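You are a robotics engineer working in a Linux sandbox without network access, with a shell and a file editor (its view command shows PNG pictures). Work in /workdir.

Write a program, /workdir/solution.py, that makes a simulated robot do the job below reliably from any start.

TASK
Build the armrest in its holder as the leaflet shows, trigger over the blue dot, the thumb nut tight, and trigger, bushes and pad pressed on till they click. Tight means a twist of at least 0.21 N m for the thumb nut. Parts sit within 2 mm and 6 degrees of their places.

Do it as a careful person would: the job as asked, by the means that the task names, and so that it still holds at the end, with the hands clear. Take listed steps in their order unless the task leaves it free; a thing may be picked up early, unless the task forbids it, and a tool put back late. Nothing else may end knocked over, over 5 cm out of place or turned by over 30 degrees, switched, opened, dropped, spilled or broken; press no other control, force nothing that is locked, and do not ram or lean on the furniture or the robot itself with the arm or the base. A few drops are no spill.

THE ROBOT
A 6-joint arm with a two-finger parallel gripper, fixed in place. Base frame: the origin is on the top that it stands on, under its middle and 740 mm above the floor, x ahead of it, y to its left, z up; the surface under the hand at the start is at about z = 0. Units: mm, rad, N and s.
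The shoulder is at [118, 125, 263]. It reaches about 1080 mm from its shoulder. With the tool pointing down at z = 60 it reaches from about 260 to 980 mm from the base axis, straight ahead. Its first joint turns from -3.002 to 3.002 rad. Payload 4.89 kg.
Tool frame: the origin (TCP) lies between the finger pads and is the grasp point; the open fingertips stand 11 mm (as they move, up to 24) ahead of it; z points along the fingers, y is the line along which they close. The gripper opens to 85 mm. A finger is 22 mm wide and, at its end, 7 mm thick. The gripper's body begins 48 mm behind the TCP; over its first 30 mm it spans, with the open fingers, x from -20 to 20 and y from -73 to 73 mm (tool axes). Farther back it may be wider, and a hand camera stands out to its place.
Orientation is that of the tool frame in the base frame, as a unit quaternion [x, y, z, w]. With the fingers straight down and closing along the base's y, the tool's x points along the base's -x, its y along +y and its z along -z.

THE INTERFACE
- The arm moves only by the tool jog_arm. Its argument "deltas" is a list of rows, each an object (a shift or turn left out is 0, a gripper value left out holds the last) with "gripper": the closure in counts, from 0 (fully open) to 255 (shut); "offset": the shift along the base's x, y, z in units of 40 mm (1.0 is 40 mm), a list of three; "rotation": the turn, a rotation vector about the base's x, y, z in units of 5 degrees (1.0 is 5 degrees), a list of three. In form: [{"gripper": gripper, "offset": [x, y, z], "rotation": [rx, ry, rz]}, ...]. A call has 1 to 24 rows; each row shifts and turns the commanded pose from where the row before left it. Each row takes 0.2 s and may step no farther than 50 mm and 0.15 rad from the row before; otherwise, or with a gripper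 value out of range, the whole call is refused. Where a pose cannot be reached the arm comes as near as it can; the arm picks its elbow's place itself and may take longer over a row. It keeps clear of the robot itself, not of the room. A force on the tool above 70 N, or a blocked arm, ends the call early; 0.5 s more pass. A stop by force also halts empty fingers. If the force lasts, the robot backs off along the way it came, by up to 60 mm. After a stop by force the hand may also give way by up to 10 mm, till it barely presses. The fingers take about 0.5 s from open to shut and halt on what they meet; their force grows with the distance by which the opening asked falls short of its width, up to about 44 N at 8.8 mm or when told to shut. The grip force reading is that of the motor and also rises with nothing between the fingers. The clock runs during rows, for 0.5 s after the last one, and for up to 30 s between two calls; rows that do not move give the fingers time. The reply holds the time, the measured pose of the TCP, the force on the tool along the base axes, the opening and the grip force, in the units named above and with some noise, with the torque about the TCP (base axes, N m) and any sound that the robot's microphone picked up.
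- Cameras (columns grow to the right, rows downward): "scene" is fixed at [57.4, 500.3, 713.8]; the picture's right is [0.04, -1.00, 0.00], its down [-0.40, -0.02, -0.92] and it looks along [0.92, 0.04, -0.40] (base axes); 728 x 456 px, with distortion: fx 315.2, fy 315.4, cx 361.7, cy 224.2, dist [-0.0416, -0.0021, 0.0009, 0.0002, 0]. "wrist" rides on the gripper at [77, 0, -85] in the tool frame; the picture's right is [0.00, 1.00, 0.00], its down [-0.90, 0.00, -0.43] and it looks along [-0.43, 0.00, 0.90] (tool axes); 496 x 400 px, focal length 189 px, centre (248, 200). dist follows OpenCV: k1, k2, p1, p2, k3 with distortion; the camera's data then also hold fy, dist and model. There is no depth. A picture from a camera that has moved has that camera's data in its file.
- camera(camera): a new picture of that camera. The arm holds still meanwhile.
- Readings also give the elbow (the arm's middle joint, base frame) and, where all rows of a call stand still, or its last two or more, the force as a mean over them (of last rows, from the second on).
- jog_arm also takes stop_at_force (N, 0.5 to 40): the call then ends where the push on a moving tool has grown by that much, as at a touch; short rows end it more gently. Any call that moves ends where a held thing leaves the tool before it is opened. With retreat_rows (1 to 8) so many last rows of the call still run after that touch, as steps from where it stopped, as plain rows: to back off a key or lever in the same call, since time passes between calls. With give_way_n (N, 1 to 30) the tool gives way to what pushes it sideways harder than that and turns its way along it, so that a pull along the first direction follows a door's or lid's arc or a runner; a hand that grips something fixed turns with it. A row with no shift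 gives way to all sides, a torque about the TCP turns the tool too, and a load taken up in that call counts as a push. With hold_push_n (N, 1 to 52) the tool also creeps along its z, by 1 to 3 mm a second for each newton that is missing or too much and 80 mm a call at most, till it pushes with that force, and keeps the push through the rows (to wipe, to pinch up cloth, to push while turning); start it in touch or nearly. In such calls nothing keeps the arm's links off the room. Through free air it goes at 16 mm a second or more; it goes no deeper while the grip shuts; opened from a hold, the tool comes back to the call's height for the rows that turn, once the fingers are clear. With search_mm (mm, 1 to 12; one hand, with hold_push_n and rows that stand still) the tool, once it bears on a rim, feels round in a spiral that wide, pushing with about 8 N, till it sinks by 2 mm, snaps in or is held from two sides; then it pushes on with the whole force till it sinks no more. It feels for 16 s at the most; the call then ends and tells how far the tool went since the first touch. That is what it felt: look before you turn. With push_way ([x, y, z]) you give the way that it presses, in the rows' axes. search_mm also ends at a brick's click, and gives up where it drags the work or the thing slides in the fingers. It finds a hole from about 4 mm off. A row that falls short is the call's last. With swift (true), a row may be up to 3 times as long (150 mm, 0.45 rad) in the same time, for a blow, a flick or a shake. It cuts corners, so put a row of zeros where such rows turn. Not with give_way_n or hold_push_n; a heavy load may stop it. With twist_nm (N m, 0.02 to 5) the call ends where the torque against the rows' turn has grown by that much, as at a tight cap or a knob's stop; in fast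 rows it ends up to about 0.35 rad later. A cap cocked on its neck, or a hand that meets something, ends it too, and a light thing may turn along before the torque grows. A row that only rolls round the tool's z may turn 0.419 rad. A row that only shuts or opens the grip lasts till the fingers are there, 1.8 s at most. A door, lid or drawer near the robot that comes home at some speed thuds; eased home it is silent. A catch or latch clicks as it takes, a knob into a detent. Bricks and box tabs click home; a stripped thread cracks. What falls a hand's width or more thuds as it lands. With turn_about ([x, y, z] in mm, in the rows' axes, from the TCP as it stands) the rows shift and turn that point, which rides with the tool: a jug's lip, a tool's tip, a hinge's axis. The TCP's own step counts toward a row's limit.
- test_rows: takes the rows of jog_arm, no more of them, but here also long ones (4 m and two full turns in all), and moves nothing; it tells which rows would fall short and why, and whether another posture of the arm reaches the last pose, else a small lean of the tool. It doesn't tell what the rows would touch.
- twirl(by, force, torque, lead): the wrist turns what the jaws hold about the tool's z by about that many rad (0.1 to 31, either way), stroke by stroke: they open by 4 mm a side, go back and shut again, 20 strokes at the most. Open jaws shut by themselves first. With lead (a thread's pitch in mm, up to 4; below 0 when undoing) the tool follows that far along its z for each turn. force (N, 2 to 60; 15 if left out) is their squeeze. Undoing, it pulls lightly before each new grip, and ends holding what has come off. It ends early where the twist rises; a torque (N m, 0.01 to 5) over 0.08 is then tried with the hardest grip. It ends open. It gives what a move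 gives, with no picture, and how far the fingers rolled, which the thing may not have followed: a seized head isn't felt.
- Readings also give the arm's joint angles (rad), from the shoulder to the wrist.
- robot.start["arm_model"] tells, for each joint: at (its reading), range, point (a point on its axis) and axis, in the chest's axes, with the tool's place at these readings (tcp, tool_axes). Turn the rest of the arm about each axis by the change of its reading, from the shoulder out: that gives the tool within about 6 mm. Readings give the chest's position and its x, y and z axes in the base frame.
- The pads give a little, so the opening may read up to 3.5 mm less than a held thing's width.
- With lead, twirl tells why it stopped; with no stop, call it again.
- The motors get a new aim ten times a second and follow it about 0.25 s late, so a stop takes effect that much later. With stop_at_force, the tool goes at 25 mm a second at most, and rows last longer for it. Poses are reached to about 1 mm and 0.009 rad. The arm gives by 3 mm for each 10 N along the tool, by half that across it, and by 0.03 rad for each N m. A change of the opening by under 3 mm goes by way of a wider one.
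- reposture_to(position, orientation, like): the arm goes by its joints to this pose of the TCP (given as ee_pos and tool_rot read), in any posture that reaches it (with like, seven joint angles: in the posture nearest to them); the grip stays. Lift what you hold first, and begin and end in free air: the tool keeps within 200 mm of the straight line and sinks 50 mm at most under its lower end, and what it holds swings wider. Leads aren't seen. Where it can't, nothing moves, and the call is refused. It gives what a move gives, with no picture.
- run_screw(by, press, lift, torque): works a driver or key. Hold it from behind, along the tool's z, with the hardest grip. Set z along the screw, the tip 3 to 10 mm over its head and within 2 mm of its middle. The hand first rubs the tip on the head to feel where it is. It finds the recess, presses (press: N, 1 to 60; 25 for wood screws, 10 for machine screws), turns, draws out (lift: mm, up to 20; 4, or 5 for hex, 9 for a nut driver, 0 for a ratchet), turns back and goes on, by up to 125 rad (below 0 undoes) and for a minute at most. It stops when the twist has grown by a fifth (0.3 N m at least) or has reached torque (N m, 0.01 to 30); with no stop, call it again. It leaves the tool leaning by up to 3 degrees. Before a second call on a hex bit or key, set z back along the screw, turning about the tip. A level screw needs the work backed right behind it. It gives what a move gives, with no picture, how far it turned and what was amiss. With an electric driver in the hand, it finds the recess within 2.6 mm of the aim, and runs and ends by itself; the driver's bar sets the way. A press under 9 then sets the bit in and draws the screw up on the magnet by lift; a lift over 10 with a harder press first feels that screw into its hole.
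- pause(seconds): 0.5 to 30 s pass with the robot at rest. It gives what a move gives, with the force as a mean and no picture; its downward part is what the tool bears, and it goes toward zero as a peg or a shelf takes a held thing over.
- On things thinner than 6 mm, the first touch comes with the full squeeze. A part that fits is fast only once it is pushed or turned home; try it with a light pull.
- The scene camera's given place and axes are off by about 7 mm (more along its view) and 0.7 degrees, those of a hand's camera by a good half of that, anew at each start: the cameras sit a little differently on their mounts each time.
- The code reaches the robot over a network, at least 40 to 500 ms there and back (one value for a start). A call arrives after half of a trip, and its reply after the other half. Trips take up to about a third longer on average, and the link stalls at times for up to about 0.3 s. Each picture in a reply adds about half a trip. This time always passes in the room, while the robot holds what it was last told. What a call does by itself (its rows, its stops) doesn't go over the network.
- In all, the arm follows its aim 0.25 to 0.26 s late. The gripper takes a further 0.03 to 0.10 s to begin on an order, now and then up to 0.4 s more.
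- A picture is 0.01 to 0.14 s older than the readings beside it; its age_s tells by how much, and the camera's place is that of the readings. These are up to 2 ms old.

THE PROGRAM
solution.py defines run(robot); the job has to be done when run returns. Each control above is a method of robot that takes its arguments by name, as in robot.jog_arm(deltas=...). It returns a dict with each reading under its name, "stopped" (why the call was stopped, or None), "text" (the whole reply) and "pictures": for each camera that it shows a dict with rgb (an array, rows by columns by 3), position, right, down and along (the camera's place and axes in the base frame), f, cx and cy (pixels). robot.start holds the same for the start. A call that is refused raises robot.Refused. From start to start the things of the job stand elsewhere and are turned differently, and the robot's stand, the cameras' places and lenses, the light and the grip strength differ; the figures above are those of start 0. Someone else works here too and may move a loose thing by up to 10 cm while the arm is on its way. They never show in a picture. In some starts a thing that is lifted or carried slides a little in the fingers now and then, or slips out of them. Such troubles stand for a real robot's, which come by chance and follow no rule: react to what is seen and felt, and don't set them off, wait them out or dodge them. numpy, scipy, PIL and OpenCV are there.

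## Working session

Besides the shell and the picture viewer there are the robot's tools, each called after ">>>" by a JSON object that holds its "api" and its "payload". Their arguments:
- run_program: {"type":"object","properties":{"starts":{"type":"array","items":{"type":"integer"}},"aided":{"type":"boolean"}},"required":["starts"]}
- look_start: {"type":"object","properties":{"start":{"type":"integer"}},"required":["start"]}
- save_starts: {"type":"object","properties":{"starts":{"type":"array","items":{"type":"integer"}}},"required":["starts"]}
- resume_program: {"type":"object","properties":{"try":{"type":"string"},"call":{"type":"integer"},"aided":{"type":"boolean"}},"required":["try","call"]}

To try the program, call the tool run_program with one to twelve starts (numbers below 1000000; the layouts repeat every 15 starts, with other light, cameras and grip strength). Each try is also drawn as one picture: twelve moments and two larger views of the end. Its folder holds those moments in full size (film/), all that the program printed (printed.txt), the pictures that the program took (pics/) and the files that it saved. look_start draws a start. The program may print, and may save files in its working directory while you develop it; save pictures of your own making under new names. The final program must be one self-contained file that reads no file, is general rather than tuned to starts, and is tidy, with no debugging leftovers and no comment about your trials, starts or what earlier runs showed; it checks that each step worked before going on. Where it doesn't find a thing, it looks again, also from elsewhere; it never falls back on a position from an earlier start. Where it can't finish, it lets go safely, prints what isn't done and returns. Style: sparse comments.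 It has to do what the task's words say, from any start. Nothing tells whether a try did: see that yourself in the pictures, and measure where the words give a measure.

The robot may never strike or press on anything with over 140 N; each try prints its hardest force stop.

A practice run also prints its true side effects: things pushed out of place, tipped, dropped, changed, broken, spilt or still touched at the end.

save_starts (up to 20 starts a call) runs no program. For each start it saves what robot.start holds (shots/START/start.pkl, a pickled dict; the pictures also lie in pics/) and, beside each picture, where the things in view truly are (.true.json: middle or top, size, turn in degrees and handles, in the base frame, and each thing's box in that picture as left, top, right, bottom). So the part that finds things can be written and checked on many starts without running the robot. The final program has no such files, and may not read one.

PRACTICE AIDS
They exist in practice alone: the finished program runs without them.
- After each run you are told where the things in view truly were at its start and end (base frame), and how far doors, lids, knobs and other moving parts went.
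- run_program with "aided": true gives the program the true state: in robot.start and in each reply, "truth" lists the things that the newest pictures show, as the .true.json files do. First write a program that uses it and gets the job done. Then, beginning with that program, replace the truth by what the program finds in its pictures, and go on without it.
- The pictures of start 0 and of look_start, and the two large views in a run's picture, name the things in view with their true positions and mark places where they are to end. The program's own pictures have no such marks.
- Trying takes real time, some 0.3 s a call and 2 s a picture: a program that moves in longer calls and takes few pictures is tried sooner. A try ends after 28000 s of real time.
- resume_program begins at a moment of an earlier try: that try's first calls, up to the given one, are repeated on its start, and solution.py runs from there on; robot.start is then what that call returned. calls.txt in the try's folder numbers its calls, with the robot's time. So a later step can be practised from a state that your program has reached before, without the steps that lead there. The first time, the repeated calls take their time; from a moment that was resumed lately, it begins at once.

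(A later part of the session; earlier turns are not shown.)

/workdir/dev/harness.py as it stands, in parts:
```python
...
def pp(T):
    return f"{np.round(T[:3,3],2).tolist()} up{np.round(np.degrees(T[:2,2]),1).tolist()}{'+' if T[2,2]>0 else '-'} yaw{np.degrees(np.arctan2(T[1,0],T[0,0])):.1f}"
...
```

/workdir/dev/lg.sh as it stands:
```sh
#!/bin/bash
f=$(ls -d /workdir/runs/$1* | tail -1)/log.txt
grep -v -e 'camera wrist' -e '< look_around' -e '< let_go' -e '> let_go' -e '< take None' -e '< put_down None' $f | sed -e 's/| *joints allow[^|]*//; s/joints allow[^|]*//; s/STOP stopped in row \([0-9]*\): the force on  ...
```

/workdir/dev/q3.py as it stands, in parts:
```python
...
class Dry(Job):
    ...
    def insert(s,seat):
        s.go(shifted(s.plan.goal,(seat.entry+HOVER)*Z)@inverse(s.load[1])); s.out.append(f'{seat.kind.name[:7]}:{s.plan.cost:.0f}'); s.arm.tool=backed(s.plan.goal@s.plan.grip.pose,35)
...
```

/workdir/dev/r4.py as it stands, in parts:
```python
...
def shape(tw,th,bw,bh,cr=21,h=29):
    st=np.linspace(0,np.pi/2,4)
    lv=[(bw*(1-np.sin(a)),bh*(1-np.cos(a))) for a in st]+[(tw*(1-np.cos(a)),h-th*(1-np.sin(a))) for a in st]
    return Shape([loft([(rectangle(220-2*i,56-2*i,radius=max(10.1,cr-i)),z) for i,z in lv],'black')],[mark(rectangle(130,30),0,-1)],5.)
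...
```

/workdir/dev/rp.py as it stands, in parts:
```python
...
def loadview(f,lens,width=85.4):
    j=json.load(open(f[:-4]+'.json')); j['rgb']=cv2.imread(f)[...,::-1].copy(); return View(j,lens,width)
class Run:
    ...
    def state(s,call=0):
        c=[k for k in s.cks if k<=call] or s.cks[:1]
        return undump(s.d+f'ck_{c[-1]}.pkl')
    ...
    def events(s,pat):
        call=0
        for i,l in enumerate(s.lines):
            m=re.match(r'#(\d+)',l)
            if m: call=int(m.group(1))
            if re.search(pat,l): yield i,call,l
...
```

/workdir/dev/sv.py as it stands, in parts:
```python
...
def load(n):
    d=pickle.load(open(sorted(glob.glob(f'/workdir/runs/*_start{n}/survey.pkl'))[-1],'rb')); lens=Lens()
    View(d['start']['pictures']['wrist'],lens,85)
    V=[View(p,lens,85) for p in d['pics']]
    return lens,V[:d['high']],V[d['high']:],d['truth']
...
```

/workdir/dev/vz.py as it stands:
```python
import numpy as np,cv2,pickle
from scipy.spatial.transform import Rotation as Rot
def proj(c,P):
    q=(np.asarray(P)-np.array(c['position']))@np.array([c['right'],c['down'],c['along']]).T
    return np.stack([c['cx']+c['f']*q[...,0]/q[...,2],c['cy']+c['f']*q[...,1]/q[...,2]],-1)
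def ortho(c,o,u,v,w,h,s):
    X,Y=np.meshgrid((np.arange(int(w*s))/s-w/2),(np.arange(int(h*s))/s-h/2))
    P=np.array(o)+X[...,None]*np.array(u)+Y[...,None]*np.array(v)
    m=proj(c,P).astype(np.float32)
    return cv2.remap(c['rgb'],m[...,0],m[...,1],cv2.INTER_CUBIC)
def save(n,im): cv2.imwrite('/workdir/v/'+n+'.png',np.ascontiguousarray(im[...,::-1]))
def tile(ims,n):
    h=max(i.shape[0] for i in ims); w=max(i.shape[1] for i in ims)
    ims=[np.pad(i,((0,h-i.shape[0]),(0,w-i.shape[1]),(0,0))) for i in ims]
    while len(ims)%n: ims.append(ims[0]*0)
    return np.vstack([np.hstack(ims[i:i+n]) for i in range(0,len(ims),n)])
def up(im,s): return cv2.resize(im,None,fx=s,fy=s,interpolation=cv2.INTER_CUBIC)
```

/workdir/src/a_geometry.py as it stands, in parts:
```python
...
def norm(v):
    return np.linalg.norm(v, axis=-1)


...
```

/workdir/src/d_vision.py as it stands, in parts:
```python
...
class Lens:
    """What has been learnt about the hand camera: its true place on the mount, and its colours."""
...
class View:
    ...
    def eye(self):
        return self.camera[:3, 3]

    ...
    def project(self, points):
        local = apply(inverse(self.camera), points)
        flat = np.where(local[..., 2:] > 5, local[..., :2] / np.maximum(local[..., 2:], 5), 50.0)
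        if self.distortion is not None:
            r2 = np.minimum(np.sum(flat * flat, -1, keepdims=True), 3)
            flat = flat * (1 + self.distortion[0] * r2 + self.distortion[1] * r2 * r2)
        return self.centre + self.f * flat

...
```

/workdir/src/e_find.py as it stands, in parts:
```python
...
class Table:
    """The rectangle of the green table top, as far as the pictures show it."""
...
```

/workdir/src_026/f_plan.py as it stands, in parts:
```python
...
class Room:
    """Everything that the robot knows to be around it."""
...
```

```bash
cd /workdir; for r in 027_start45 027_start42 027_start46 027_start47; do awk '/^#[0-9]+/{n=substr($1,2)} /< recognise.*thumb nut/{printf "%s ", n}' runs/$r/log.txt | cut -c1-100; echo; done; cat > dev/sh2.py <<'E'
import sys,glob,cv2,numpy as np
sys.path.insert(0,'/workdir/dev')
from vz import *
ims=[]
for a in sys.argv[1:]:
    r,n=a.split(':'); d=sorted(glob.glob('/workdir/runs/'+r+'*'))[-1]
    for f in sorted(glob.glob(f'{d}/{n}*.png')):
        im=cv2.imread(f)[...,::-1]; ims+=[im[:,i:i+400] for i in range(0,im.shape[1],400)] if im.shape[1]%400==0 else [im]
save('a',tile(ims,4 if ims[0].shape[1]==400 else 3))
E
```

```text
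46 55 497 529 554 579 604 629 654 679 704 728 753 779 803 829 854 879 904 929 954 979 1004 1029 1054

340 

344 

59 72 
```

```bash
cd /workdir; python3 dev/sh2.py 027_start45:o046 027_start45:o055 027_start45:o497 027_start45:o529 027_start42:o340 027_start46:o344 027_start47:o059 027_start47:o072
```

```text
(no output)
```

View /workdir/v/a.png

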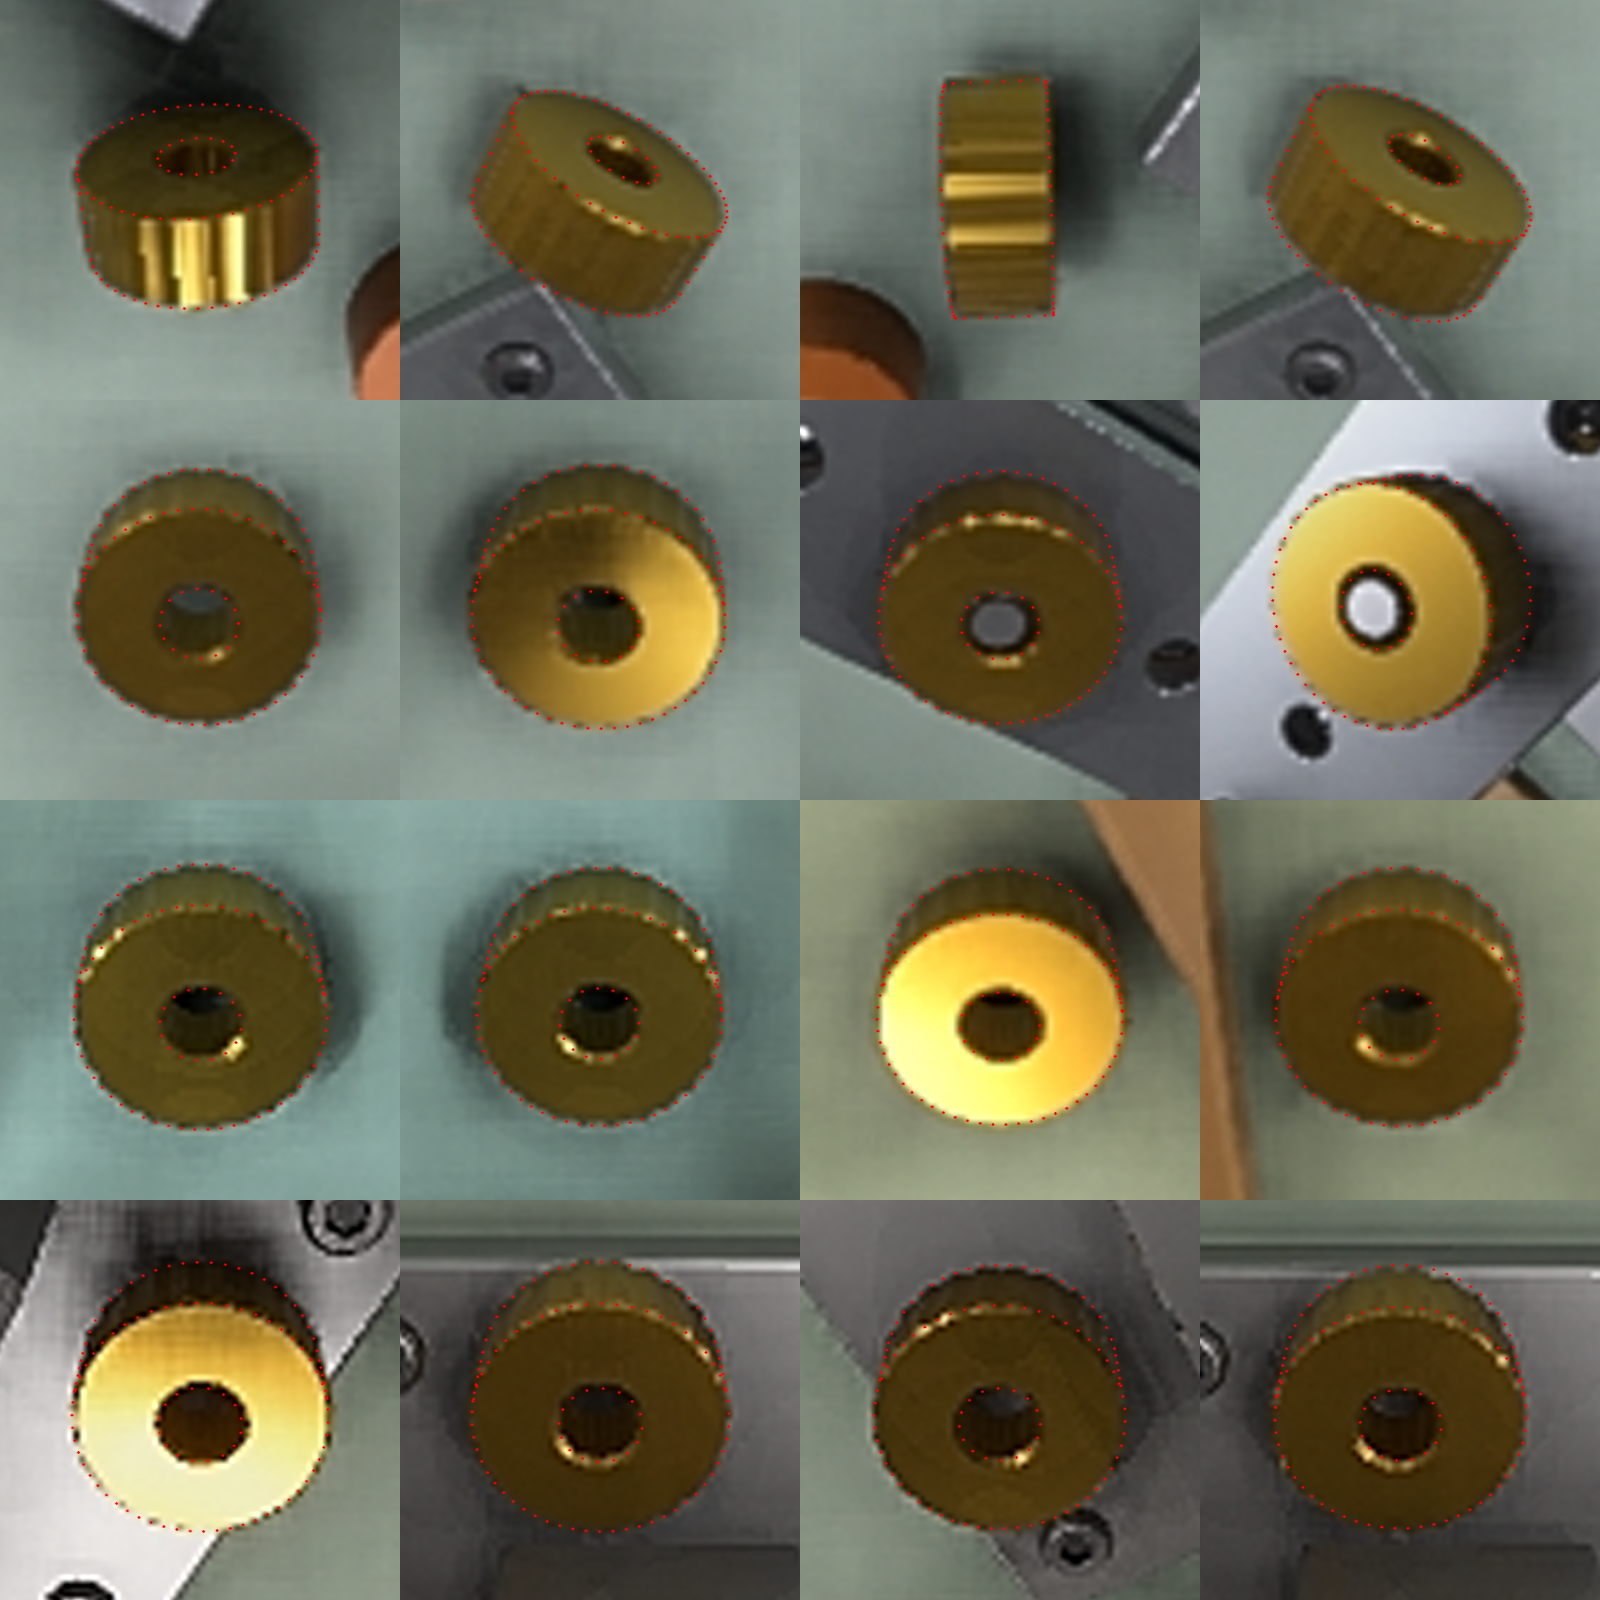

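```bash
cd /workdir; sh dev/lg.sh 027_start47 200 | sed -n '/< survey/,$p' | grep -v -e '< plan_build None' -e '< study' -e '> try_step' -e '< try_step' -e '^#[0-9]* [0-9]*r .*F\[[-0-9.,]*\] w[0-9.]* *\(gf[0-9.]*\)\? *$' -e '> take' -e 'recover' | head -90;  sh dev/lg.sh 027_start47 200 | grep -B18 '< survey' | cut -c1-100
```

```text
< survey [4] cpu44
< find_dot None True <holder [809.76,160.39,0] yaw0.1>
==== checkpoint column after call 68 cpu 46
> clear_site 
> set_aside <thumb nut [754.04,153.83,7.8] yaw-3.7>
> study <thumb nut [754.04,153.83,7.8] yaw-3.7>
< recognise True <thumb nut [753.76,153.71,7.8] yaw-5.8> support 0.73
< plan_aside Plan(c1.0 w28 pt[0,0,6] tcp[0,0,28.5] lean0/0 open46.0/46.0 goal[418,438,0.3] yaw40.0) 
> put_down [418,438,0.3] yaw40.0
< check_load View held [-0.19,-0.01,27.43] up[-0.7,0]- yaw180.0 nominal [0,0,28.5] up[0,0]- yaw180.0 support 0.72
#87 5r d=[0,0,-15] g255 {'saf': 4} -> t174.8 p[417.5,434.2,27.8] F[0.5,-0.2,-0.4] w27.4 gf43.3 STOPF5| 
< set_aside True cpu1
< plan_aside Plan(c0.5 w12 pt[0,0,8] tcp[0,0,28.6] lean0/0 open30.0/30.0 goal[538,348,0.2] yaw20.0) 
< plan_aside Plan(c0.0 w12 pt[0,0,8] tcp[0,0,28.6] lean0/0 open30.0/30.0 goal[538,348,0.2] yaw20.0) 
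> set_aside <sleeve [889.59,139.57,10.78] up[-4.4,0.5]+ yaw21.9>
> study <sleeve [889.59,139.57,10.78] up[-4.4,0.5]+ yaw21.9>
< recognise True <sleeve [889.6,139.61,10.92] up[-4.6,0.3]+ yaw21.9> support 0.83 cpu1
< plan_aside Plan(c1.0 w44 pt[25,0,80] tcp[25,0,91.7] lean5/0 open62.0/62.0 goal[591.95,405.8,0.5] yaw20.0) 
> put_down [591.95,405.8,0.5] yaw20.0
#107 13r d=[-290.3,264.3,-10.8] g255 -> t207.9 p[849.7,238.3,178.6] F[0,-1.3,0.4] w0.0 gf33.0 STOP stopped in row 7: the held thing left the tool; the commanded pose is | heard: thud
> lose <sleeve [832.13,229.19,85.25] up[-3.7,0.2]+ yaw21.5> [850.4,238.1,142.2]
< lose None 
! put_down SETBACK the sleeve slipped out of the fingers
! set_aside SETBACK the sleeve slipped out of the fingers
! clear_site SETBACK the sleeve slipped out of the fingers
! try_step SETBACK the sleeve slipped out of the fingers
> seek sleeve
< recognise False <sleeve [890.94,48.55,35.3] up[-19.1,53.9]+ yaw-160.4> support 0.21 cpu1
! seek SETBACK the sleeve is not to be found
! try_step SETBACK the sleeve is not to be found
> clear_site 
< plan_aside Plan(c0.5 w12 pt[0,0,8] tcp[0,0,28.6] lean0/0 open30.0/30.0 goal[538,348,0.2] yaw20.0) 
< plan_aside Plan(c0.0 w12 pt[0,0,8] tcp[0,0,28.6] lean0/0 open30.0/30.0 goal[538,348,0.2] yaw20.0) 
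< plan_aside Plan(c0.0 w12 pt[0,0,8] tcp[0,0,28.6] lean1/0 open30.0/30.0 goal[538,348,0.2] yaw20.0) 
< plan_aside Plan(c0.0 w12 pt[0,0,8] tcp[0,0,28.6] lean1/0 open30.0/30.0 goal[538,348,0.2] yaw20.0) 
< plan_aside Plan(c0.0 w30 pt[0,0,8] tcp[0,0,27.3] lean0/0 open48.0/48.0 goal[418,438,0.3] yaw40.0) 
< plan_aside Plan(c0.0 w30 pt[0,0,8] tcp[0,0,27.3] lean0/0 open48.0/48.0 goal[538,348,0.3] yaw20.0) 
< plan_aside Plan(c2.5 w24 pt[0,0,1.25] tcp[0,0,22] lean0/0 open42.0/42.0 goal[538,348,2.8] yaw20.0) 
< plan_aside Plan(c2.5 w24 pt[0,0,1.25] tcp[0,0,22] lean0/0 open42.0/42.0 goal[538,348,2.8] yaw20.0) 
< plan_aside Plan(c0.2 w44 pt[0,0,3.5] tcp[0,0,22.7] lean0/0 open62.0/62.0 goal[568,408,0.3] yaw0.0) 
< plan_aside Plan(c0.2 w44 pt[0,0,3.5] tcp[0,0,22.7] lean0/0 open62.0/62.0 goal[568,408,0.3] yaw0.0) 
< plan_aside None cpu3
< plan_aside None cpu2
> set_aside <arm pad [1077.14,293.66,8.98] up[-0.7,5]+ yaw139.0>
> study <arm pad [1077.14,293.66,8.98] up[-0.7,5]+ yaw139.0>
< recognise True <arm pad [1076.66,293.46,8.77] up[-0.4,5.5]+ yaw139.0> support 0.85 cpu1
< plan_aside None cpu3
> clear_way <arm pad [1076.66,293.46,8.77] up[-0.4,5.5]+ yaw139.0> [1076.6,294.9,23.2] function 0
< clear_way False 
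> push <arm pad [1076.66,293.46,8.77] up[-0.4,5.5]+ yaw139.0> [[1036.74,362.34,44.75] up[34.7,21]- yaw-148.8,[934.07,300.22,48.75] up[34.7,21]- yaw-148.8]
< push True 
< set_aside True cpu4
< plan_aside Plan(c12.0 w56 pt[50,0,14] tcp[61.7,0,25.7] lean49/45 open74.0/74.0 goal[508,348,0.5] yaw0.0) 
< plan_aside Plan(c11.1 w56 pt[-75,0,14] tcp[-80.3,0,23.2] lean34/30 open74.0/74.0 goal[538,348,0.5] yaw0.0) 
< clear_site None cpu11
> study <column [749.36,79.26,10.4] up[57.2,-3.9]- yaw86.1>
< recognise True <column [750.11,78.98,10.4] up[57.2,-3.7]+ yaw86.3> support 0.56 cpu2
< plan_build Plan(c7.8 w46 pt[0,0,60] tcp[0,16.8,69.7] lean30/60 open64.0/64.0 goal[809.76,160.39,8] yaw0.1) 
! take SETBACK the column has moved
! try_step SETBACK the column has moved
> clear_site 
< plan_aside Plan(c0.5 w12 pt[0,0,8] tcp[0,0,28.6] lean0/0 open30.0/30.0 goal[538,348,0.2] yaw20.0) 
< plan_aside Plan(c0.0 w12 pt[0,0,8] tcp[0,0,28.6] lean0/0 open30.0/30.0 goal[538,348,0.2] yaw20.0) 
< plan_aside Plan(c0.0 w12 pt[0,0,8] tcp[0,0,28.6] lean1/0 open30.0/30.0 goal[538,348,0.2] yaw20.0) 
< plan_aside Plan(c0.0 w12 pt[0,0,8] tcp[0,0,28.6] lean1/0 open30.0/30.0 goal[538,348,0.2] yaw20.0) 
< plan_aside Plan(c0.0 w30 pt[0,0,8] tcp[0,0,27.3] lean0/0 open48.0/48.0 goal[418,438,0.3] yaw40.0) 
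< plan_aside Plan(c0.0 w30 pt[0,0,8] tcp[0,0,27.3] lean0/0 open48.0/48.0 goal[538,348,0.3] yaw20.0) 
< plan_aside Plan(c2.5 w24 pt[0,0,1.25] tcp[0,0,22] lean0/0 open42.0/42.0 goal[538,348,2.8] yaw20.0) 
< plan_aside Plan(c2.5 w24 pt[0,0,1.25] tcp[0,0,22] lean0/0 open42.0/42.0 goal[538,348,2.8] yaw20.0) 
< plan_aside Plan(c12.0 w56 pt[50,0,14] tcp[61.7,0,25.7] lean49/45 open74.0/74.0 goal[508,348,0.5] yaw0.0) 
< plan_aside Plan(c11.1 w56 pt[-75,0,14] tcp[-80.3,0,23.2] lean34/30 open74.0/74.0 goal[538,348,0.5] yaw0.0) 
< plan_aside Plan(c0.2 w44 pt[0,0,3.5] tcp[0,0,22.7] lean0/0 open62.0/62.0 goal[568,408,0.3] yaw0.0) 
< plan_aside Plan(c0.2 w44 pt[0,0,3.5] tcp[0,0,22.7] lean0/0 open62.0/62.0 goal[568,408,0.3] yaw0.0) 
< clear_site None cpu2
> study <column [750.11,78.98,10.4] up[57.2,-3.7]+ yaw86.3>
< recognise False <column [750.11,78.98,10.4] up[57.2,-3.7]+ yaw86.3> support 0.07 cpu1
> lose <column [750.11,78.98,10.4] up[57.2,-3.7]+ yaw86.3> [810,75.1,10.4]
< lose None 
! study SETBACK the column is not where it was
! try_step SETBACK the column is not where it was
> seek column
< recognise False <column [712.64,91.99,10.4] up[29.7,-49]+ yaw31.2> support 0.20 cpu2
< recognise False <column [712.35,91.96,10.4] up[29.8,-48.9]+ yaw31.4> support 0.35 cpu2
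< recognise False <column [712.47,92.61,10.4] up[29.6,-49.1]- yaw31.1> support 0.31 cpu1
! seek SETBACK the column is not to be found
! try_step SETBACK the column is not to be found
> clear_site 
< plan_aside Plan(c0.5 w12 pt[0,0,8] tcp[0,0,28.6] lean0/0 open30.0/30.0 goal[538,348,0.2] yaw20.0) 
< plan_aside Plan(c0.0 w12 pt[0,0,8] tcp[0,0,28.6] lean0/0 open30.0/30.0 goal[538,348,0.2] yaw20.0) 
< plan_aside Plan(c0.0 w12 pt[0,0,8] tcp[0,0,28.6] lean1/0 open30.0/30.0 goal[538,348,0.2] yaw20.0) 
<parts board [548.61,28.46,0] yaw-170.9>
<sleeve board [1029.56,151.57,0] yaw177.4>
<leaflet [896.92,-228.53,0] yaw-178.7>
<carton [1250.72,-231.11,0] yaw-175.8>
<grease tin [369.12,-231.21,0] yaw-24.7>
<arm pad [1077.14,293.66,8.98] up[-0.7,5]+ yaw139.0>
<sleeve [889.59,139.57,10.78] up[-4.4,0.5]+ yaw21.9>
<holder [809.76,160.39,0] yaw0.1>
<swivel plate [789.74,-83.21,-0.2] yaw6.9>
<column [749.96,79.43,10.4] up[57.2,-4]+ yaw86.0>
<glide ring [446.89,93.34,23.8] yaw-10.6>
<pad bush [729.71,45.27,-0.2] yaw-5.8>
<pad bush [487.31,211.41,-0.2] yaw25.1>
<thumb nut [754.04,153.83,7.8] yaw-3.7>
<trigger [544.72,-54.38,11.7] yaw-21.3>
<ball plunger [717.47,107.96,0.53] up[-0.1,-0.1]+ yaw-1.6>
<ball plunger [683.47,201.75,-0.3] yaw7.1>
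<washer [637.01,47.71,23.8] yaw10.7>
< survey [4] cpu44
```

View /workdir/runs/027_start47/film.png

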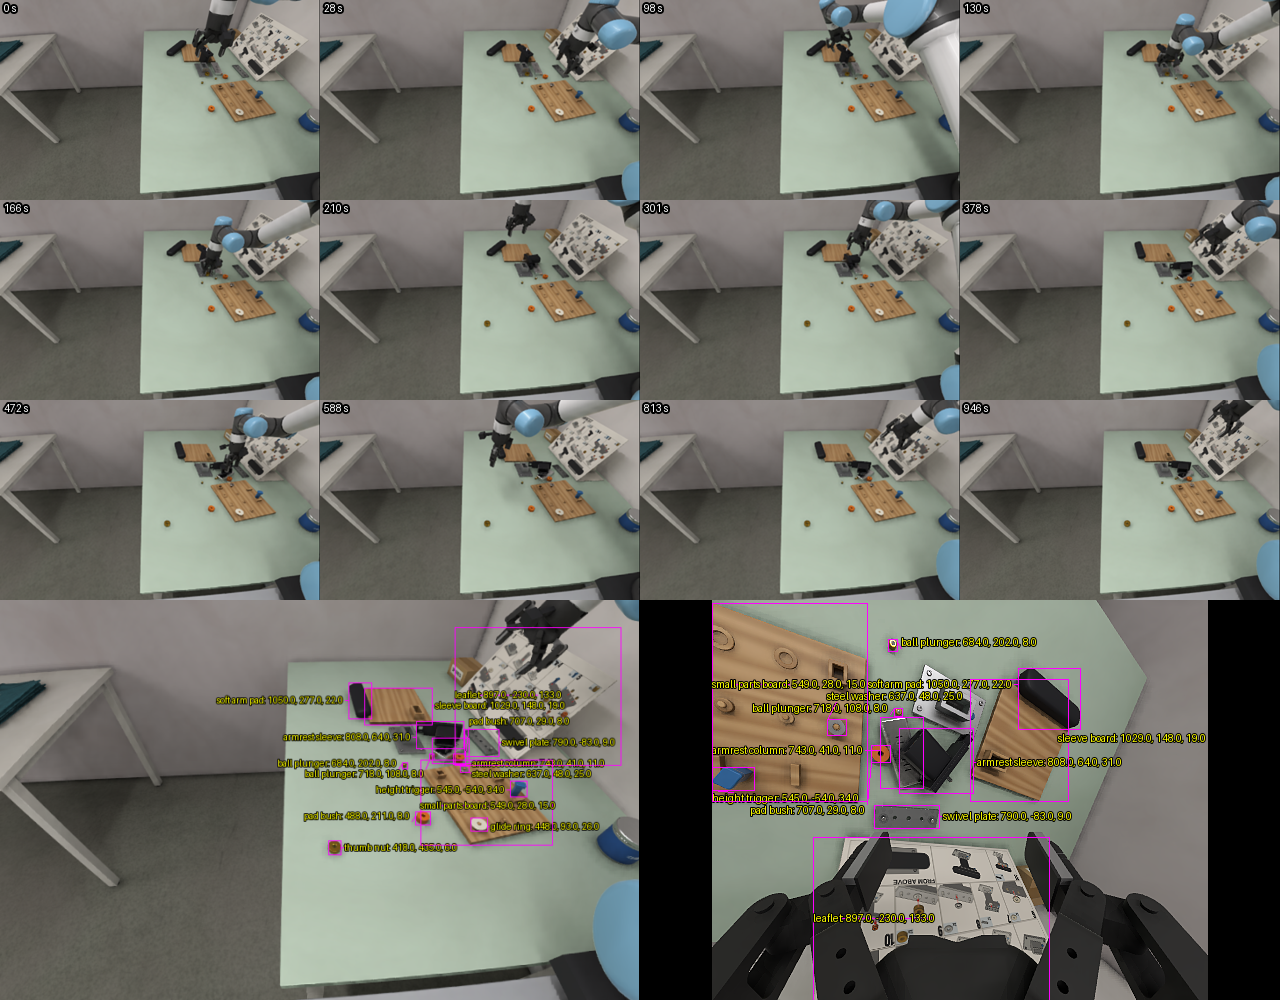

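```bash
cd /workdir; sh dev/lg.sh 027_start40 170 | sed -n '1404,1434p'; grep -n -B3 -A32 '> seek sleeve' runs/027_start47/log.txt | grep -e camera -e recog -e seek | tr '\n' ' ' | cut -c1-900; ls runs/027_start47/pics | wc -l
```

```text
#856 18r d=[34.7,28.8,-15.8] g0 -> t1377.5 p[842.7,106.7,164.7] F[0.1,-0.8,0.8] w85.3 
< recognise True <ball plunger [836.58,60.16,139.57] yaw52.3> support 0.46 cpu1
< study [2] cpu1
< plan_build Plan(c5.8 w12 pt[0,0,8] tcp[-4,0,30.6] lean0/0 open30.0/30.0 goal[837.54,60.11,140.4] up[0.2,-0.1]+ yaw0.2) 
> take <ball plunger [836.58,60.16,139.57] yaw52.3> Plan(c5.8 w12 pt[0,0,8] tcp[-4,0,30.6] lean0/0 open30.0/30.0 goal[837.54,60.11,140.4] up[0.2,-0.1]+ yaw0.2) [2]
#858 10r d=[-10.4,-47.2,40.6] g0 -> t1381.1 p[831.5,57.3,206.7] F[0.7,0.2,0] w85.3 
#859 1r d=[0,0,0] g164 -> t1382.7 p[831.6,57.3,206.4] F[0.3,1.1,-0.7] w31.0 
#861 2r d=[0.7,2.1,-6.1] g164 -> t1383.8 p[831.4,59.9,200.2] F[0.4,0.3,-0.2] w31.0 
#862 6r d=[0.9,-0.5,-27.9] g164 {'saf': 6} -> t1385.6 p[833.1,60.1,172.1] F[0.2,0.1,-0.8] w31.0 
#863 2r d=[-0.8,-0.7,-1.8] g164 -> t1386.5 p[832.3,59,171] F[-0.1,-0.2,0.5] w31.0 
#864 1r d=[0,0.2,-0.3] g164 -> t1387.3 p[832.3,59.1,171] F[-0.2,0.2,0.3] w31.0 
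#865 1r d=[0,0.1,-0.2] g164 -> t1388.1 p[832.2,58.9,169.6] F[0.2,-0.8,-0.3] w31.0 
#866 1r d=[0,0,0] g255 -> t1389.2 p[832.2,59,171] F[0,0.8,1.1] w11.8 gf24.6 
#867 2r d=[0,0,0] g255 -> t1390.2 p[832.2,59,171] F[0.3,0,0.6] w11.8 gf24.5 
#868 4r d=[0,0,25] g255 {'saf': 20} -> t1391.8 p[832.4,59,195] F[0.2,0.3,-0.3] w11.8 gf24.3 
> insert seat(ball plunger,28.0)
#869 1r d=[0.9,0.6,4.2] g255 -> t1392.6 p[833.3,59.6,199.9] F[0.2,-0.5,0.5] w11.8 gf24.6 
< check_load View held [-8.94,-0.01,27.57] up[36,0]- yaw-180.0 nominal [-4,0,30.6] up[0,0]- yaw180.0 support 0.47
< follow None <sleeve [809.04,60.31,57.15] up[0.1,-0.1]+ yaw0.1>
#871 6r d=[13.9,0.1,-19.6] g255 -> t1394.4 p[842.3,59.3,185.6] F[0.4,0.3,-0.7] w11.8 gf24.8 | out of reach,approached as far as the arm can: row 4 (row 4: joint 3 at its 
< check_load View held [-8.83,-0.01,27.65] up[36.1,0]- yaw-180.0 nominal [-4,0,30.6] up[0,0]- yaw180.0 support 0.50
< follow None <sleeve [809.34,60.09,57.15] up[0,-0.1]+ yaw-0.0>
! insert SETBACK jog_arm was refused: row 1 steps farther than a row can; nothing moved
! try_step SETBACK jog_arm was refused: row 1 steps farther than a row can; nothing moved
> recover 
> put_down [302,360,0.2] yaw40.0
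#873 18r d=[-532.5,307,-133.2] g255 -> t1396.3 p[823.9,75.5,188.3] F[-0.4,0.1,1.9] w0.2 gf20.3 STOP stopped in row 5: the force on the tool passed its limit at 99 N (the 
> lose <ball plunger [819.87,73.79,159.53] up[-12.5,2.1]+ yaw6.5> [818.2,74.1,167]
< lose None 
! put_down SETBACK the ball plunger slipped out of the fingers
< recover None 
181:  > seek sleeve 185-#111 camera wrist 187-#113 camera wrist 189-#115 camera wrist 193-#118 camera wrist 195-#120 camera wrist 197-#122 camera wrist 199-#124 camera wrist 201-#126 camera wrist 203-#128 camera wrist 206-#131 camera wrist 208-#133 camera wrist 210-#135 camera wrist 212-#137 camera wrist 
426
```

```bash
cd /workdir/dev; cat vz.py | head -40; cat > q7.py <<'E'
from rp import *
r=Run('027_start47'); w=r.state(100)
i0=[i for i,c,l in r.events('> seek sleeve')][0]; i1=[i for i,c,l in r.events('! seek')][0]
idx=[k for k,c in enumerate(r.cams) if i0<c[0]<i1]; print(len(idx))
ims=[]
for k in idx[:12]:
    v=loadview(r.files[k],w.lens,r.cams[k][2]); c=v.project(np.array([830,130,50.])); print(r.cams[k],v.eye.round(),c.round())
    s=min(4,norm(v.eye-[830,130,50])/130); M=np.array([[s,0,200-s*c[0]],[0,s,200-s*c[1]]]); ims.append(cv2.warpAffine(v.rgb,M,(400,400),flags=cv2.INTER_CUBIC))
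save('a',tile(ims,4))
E
python3 q7.py
```

```text
import numpy as np,cv2,pickle
from scipy.spatial.transform import Rotation as Rot
def proj(c,P):
    q=(np.asarray(P)-np.array(c['position']))@np.array([c['right'],c['down'],c['along']]).T
    return np.stack([c['cx']+c['f']*q[...,0]/q[...,2],c['cy']+c['f']*q[...,1]/q[...,2]],-1)
def ortho(c,o,u,v,w,h,s):
    X,Y=np.meshgrid((np.arange(int(w*s))/s-w/2),(np.arange(int(h*s))/s-h/2))
    P=np.array(o)+X[...,None]*np.array(u)+Y[...,None]*np.array(v)
    m=proj(c,P).astype(np.float32)
    return cv2.remap(c['rgb'],m[...,0],m[...,1],cv2.INTER_CUBIC)
def save(n,im): cv2.imwrite('/workdir/v/'+n+'.png',np.ascontiguousarray(im[...,::-1]))
def tile(ims,n):
    h=max(i.shape[0] for i in ims); w=max(i.shape[1] for i in ims)
    ims=[np.pad(i,((0,h-i.shape[0]),(0,w-i.shape[1]),(0,0))) for i in ims]
    while len(ims)%n: ims.append(ims[0]*0)
    return np.vstack([np.hstack(ims[i:i+n]) for i in range(0,len(ims),n)])
def up(im,s): return cv2.resize(im,None,fx=s,fy=s,interpolation=cv2.INTER_CUBIC)
25
(184, 111, 85.3) [698. 239. 289.] [171. 176.]
(186, 113, 85.3) [925. 108. 287.] [305. 131.]
(188, 115, 85.3) [925. 370. 287.] [317. 172.]
(192, 118, 85.3) [918. 218. 268.] [306. 102.]
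(194, 120, 85.3) [1026.  219.  263.] [373. 275.]
(196, 122, 85.3) [918.  -2. 266.] [348. 228.]
(198, 124, 85.3) [808. 326. 266.] [ 417. -262.]
(200, 126, 85.3) [809. 111. 264.] [260. 125.]
(202, 128, 85.3) [586. 219. 267.] [202. 254.]
(205, 131, 85.3) [590. 219. 265.] [201. 254.]
(207, 133, 85.3) [367. 330. 267.] [-293.  -46.]
(209, 135, 85.3) [479. 436. 265.] [ 1892. -1484.]
```

View /workdir/v/a.png

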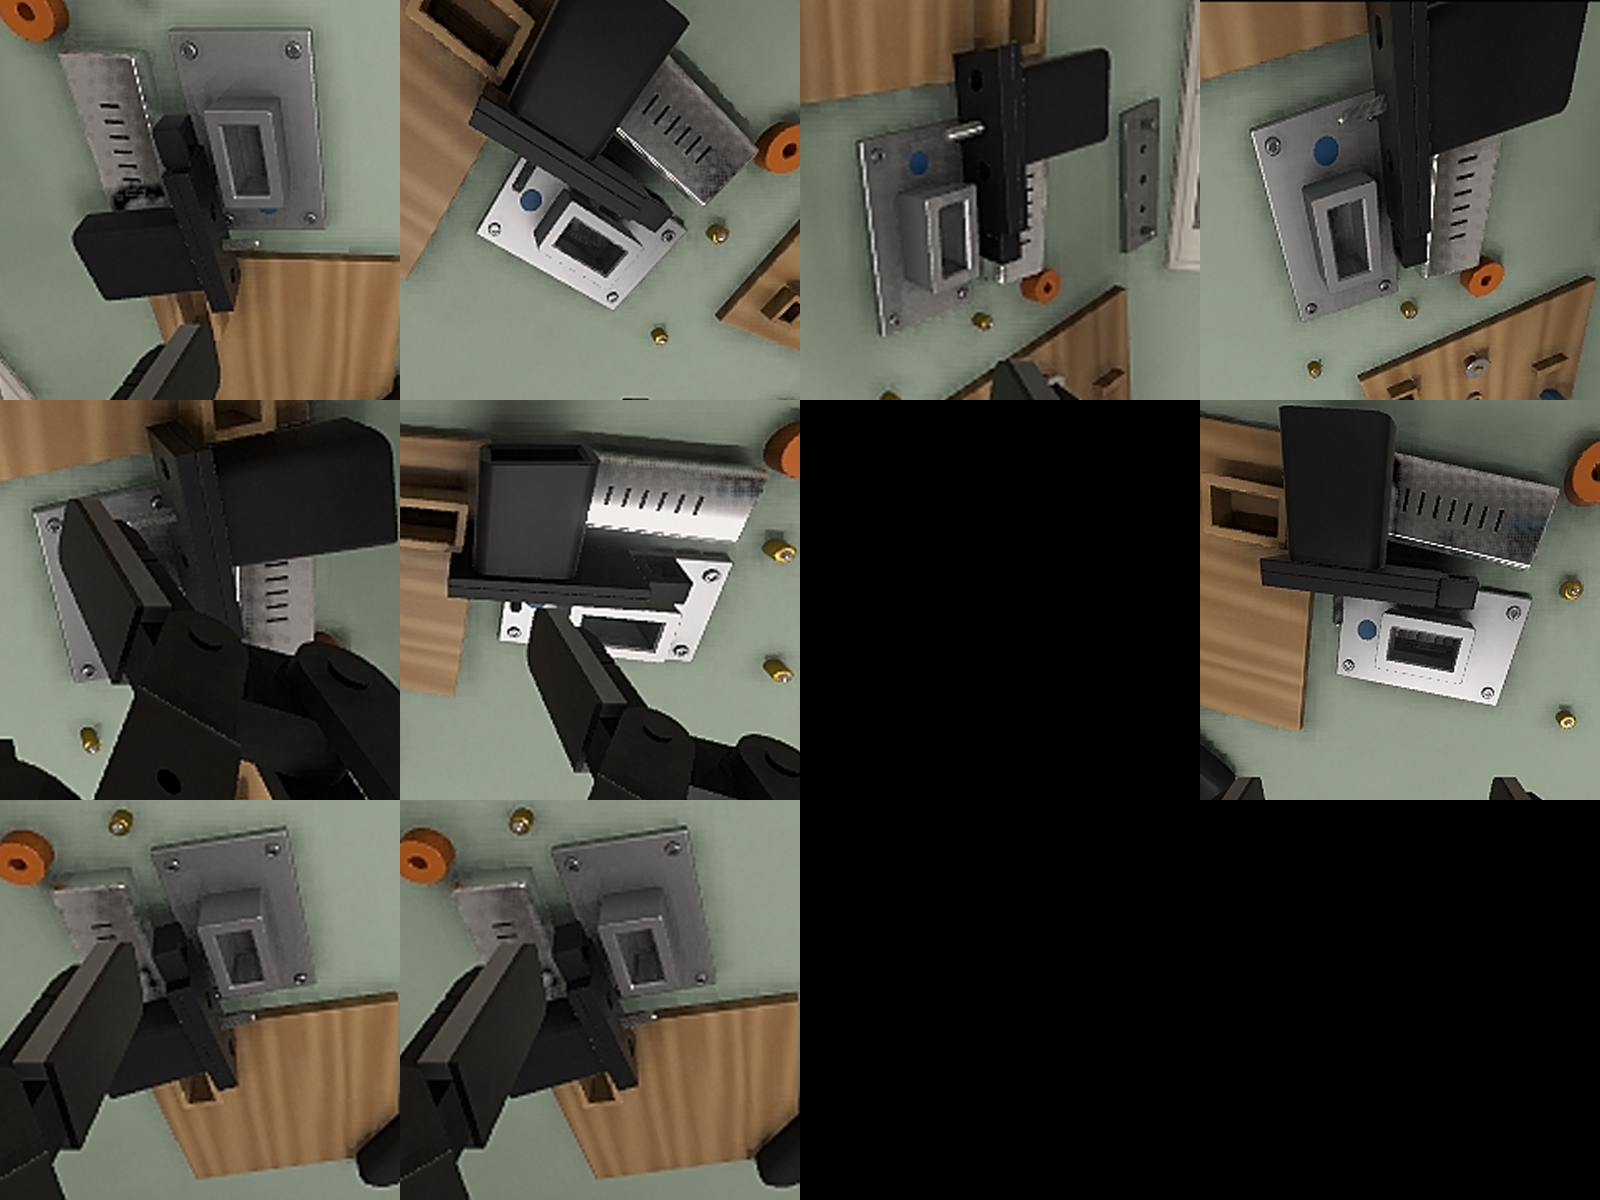

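```bash
cd /workdir/dev; cat > q8.py <<'E'
# replay of a survey from its pictures
from rp import *
import time
r=Run(sys.argv[1]); lens=Lens(); room=Room()
first=[json.load(open(r.d+f'pics/000_{c}.json')) if os.path.exists(r.d+f'pics/000_{c}.json') else None for c in ('wrist','scene')]
n=[k for k,c in enumerate(r.cams)]
views=[loadview(r.files[k],lens,r.cams[k][2]) for k in n[:16]]
print([(c[1],int(v.eye[2])) for c,v in zip(r.cams,views)], lens.table_tint)
high=[v for v in views if v.eye[2]>450]; room.table=Table(high); print(room.table.half,pp(room.table.pose))
pal=np.array([[0,160,0],[160,110,50],[255,220,0],[255,90,0],[0,0,255],[0,0,0],[70,70,70],[170,170,190],[255,255,255]],np.uint8)
save('a',tile([x for v in views[1:15:3]+views[-1:] for x in (v.rgb,pal[v.colours])],4))
E
python3 q8.py 027_start41
```

```text
[(3, 483), (5, 583), (7, 580), (9, 580), (11, 577), (13, 264), (15, 264), (17, 267), (19, 263), (21, 264), (23, 264), (25, 265), (27, 264), (29, 266), (32, 263), (35, 265)] [ 0.087533   -0.01166153  5.0809813 ]
[656. 452.] [348.0, -340.0, 0.0] up[0.0, 0.0]+ yaw90.0
```

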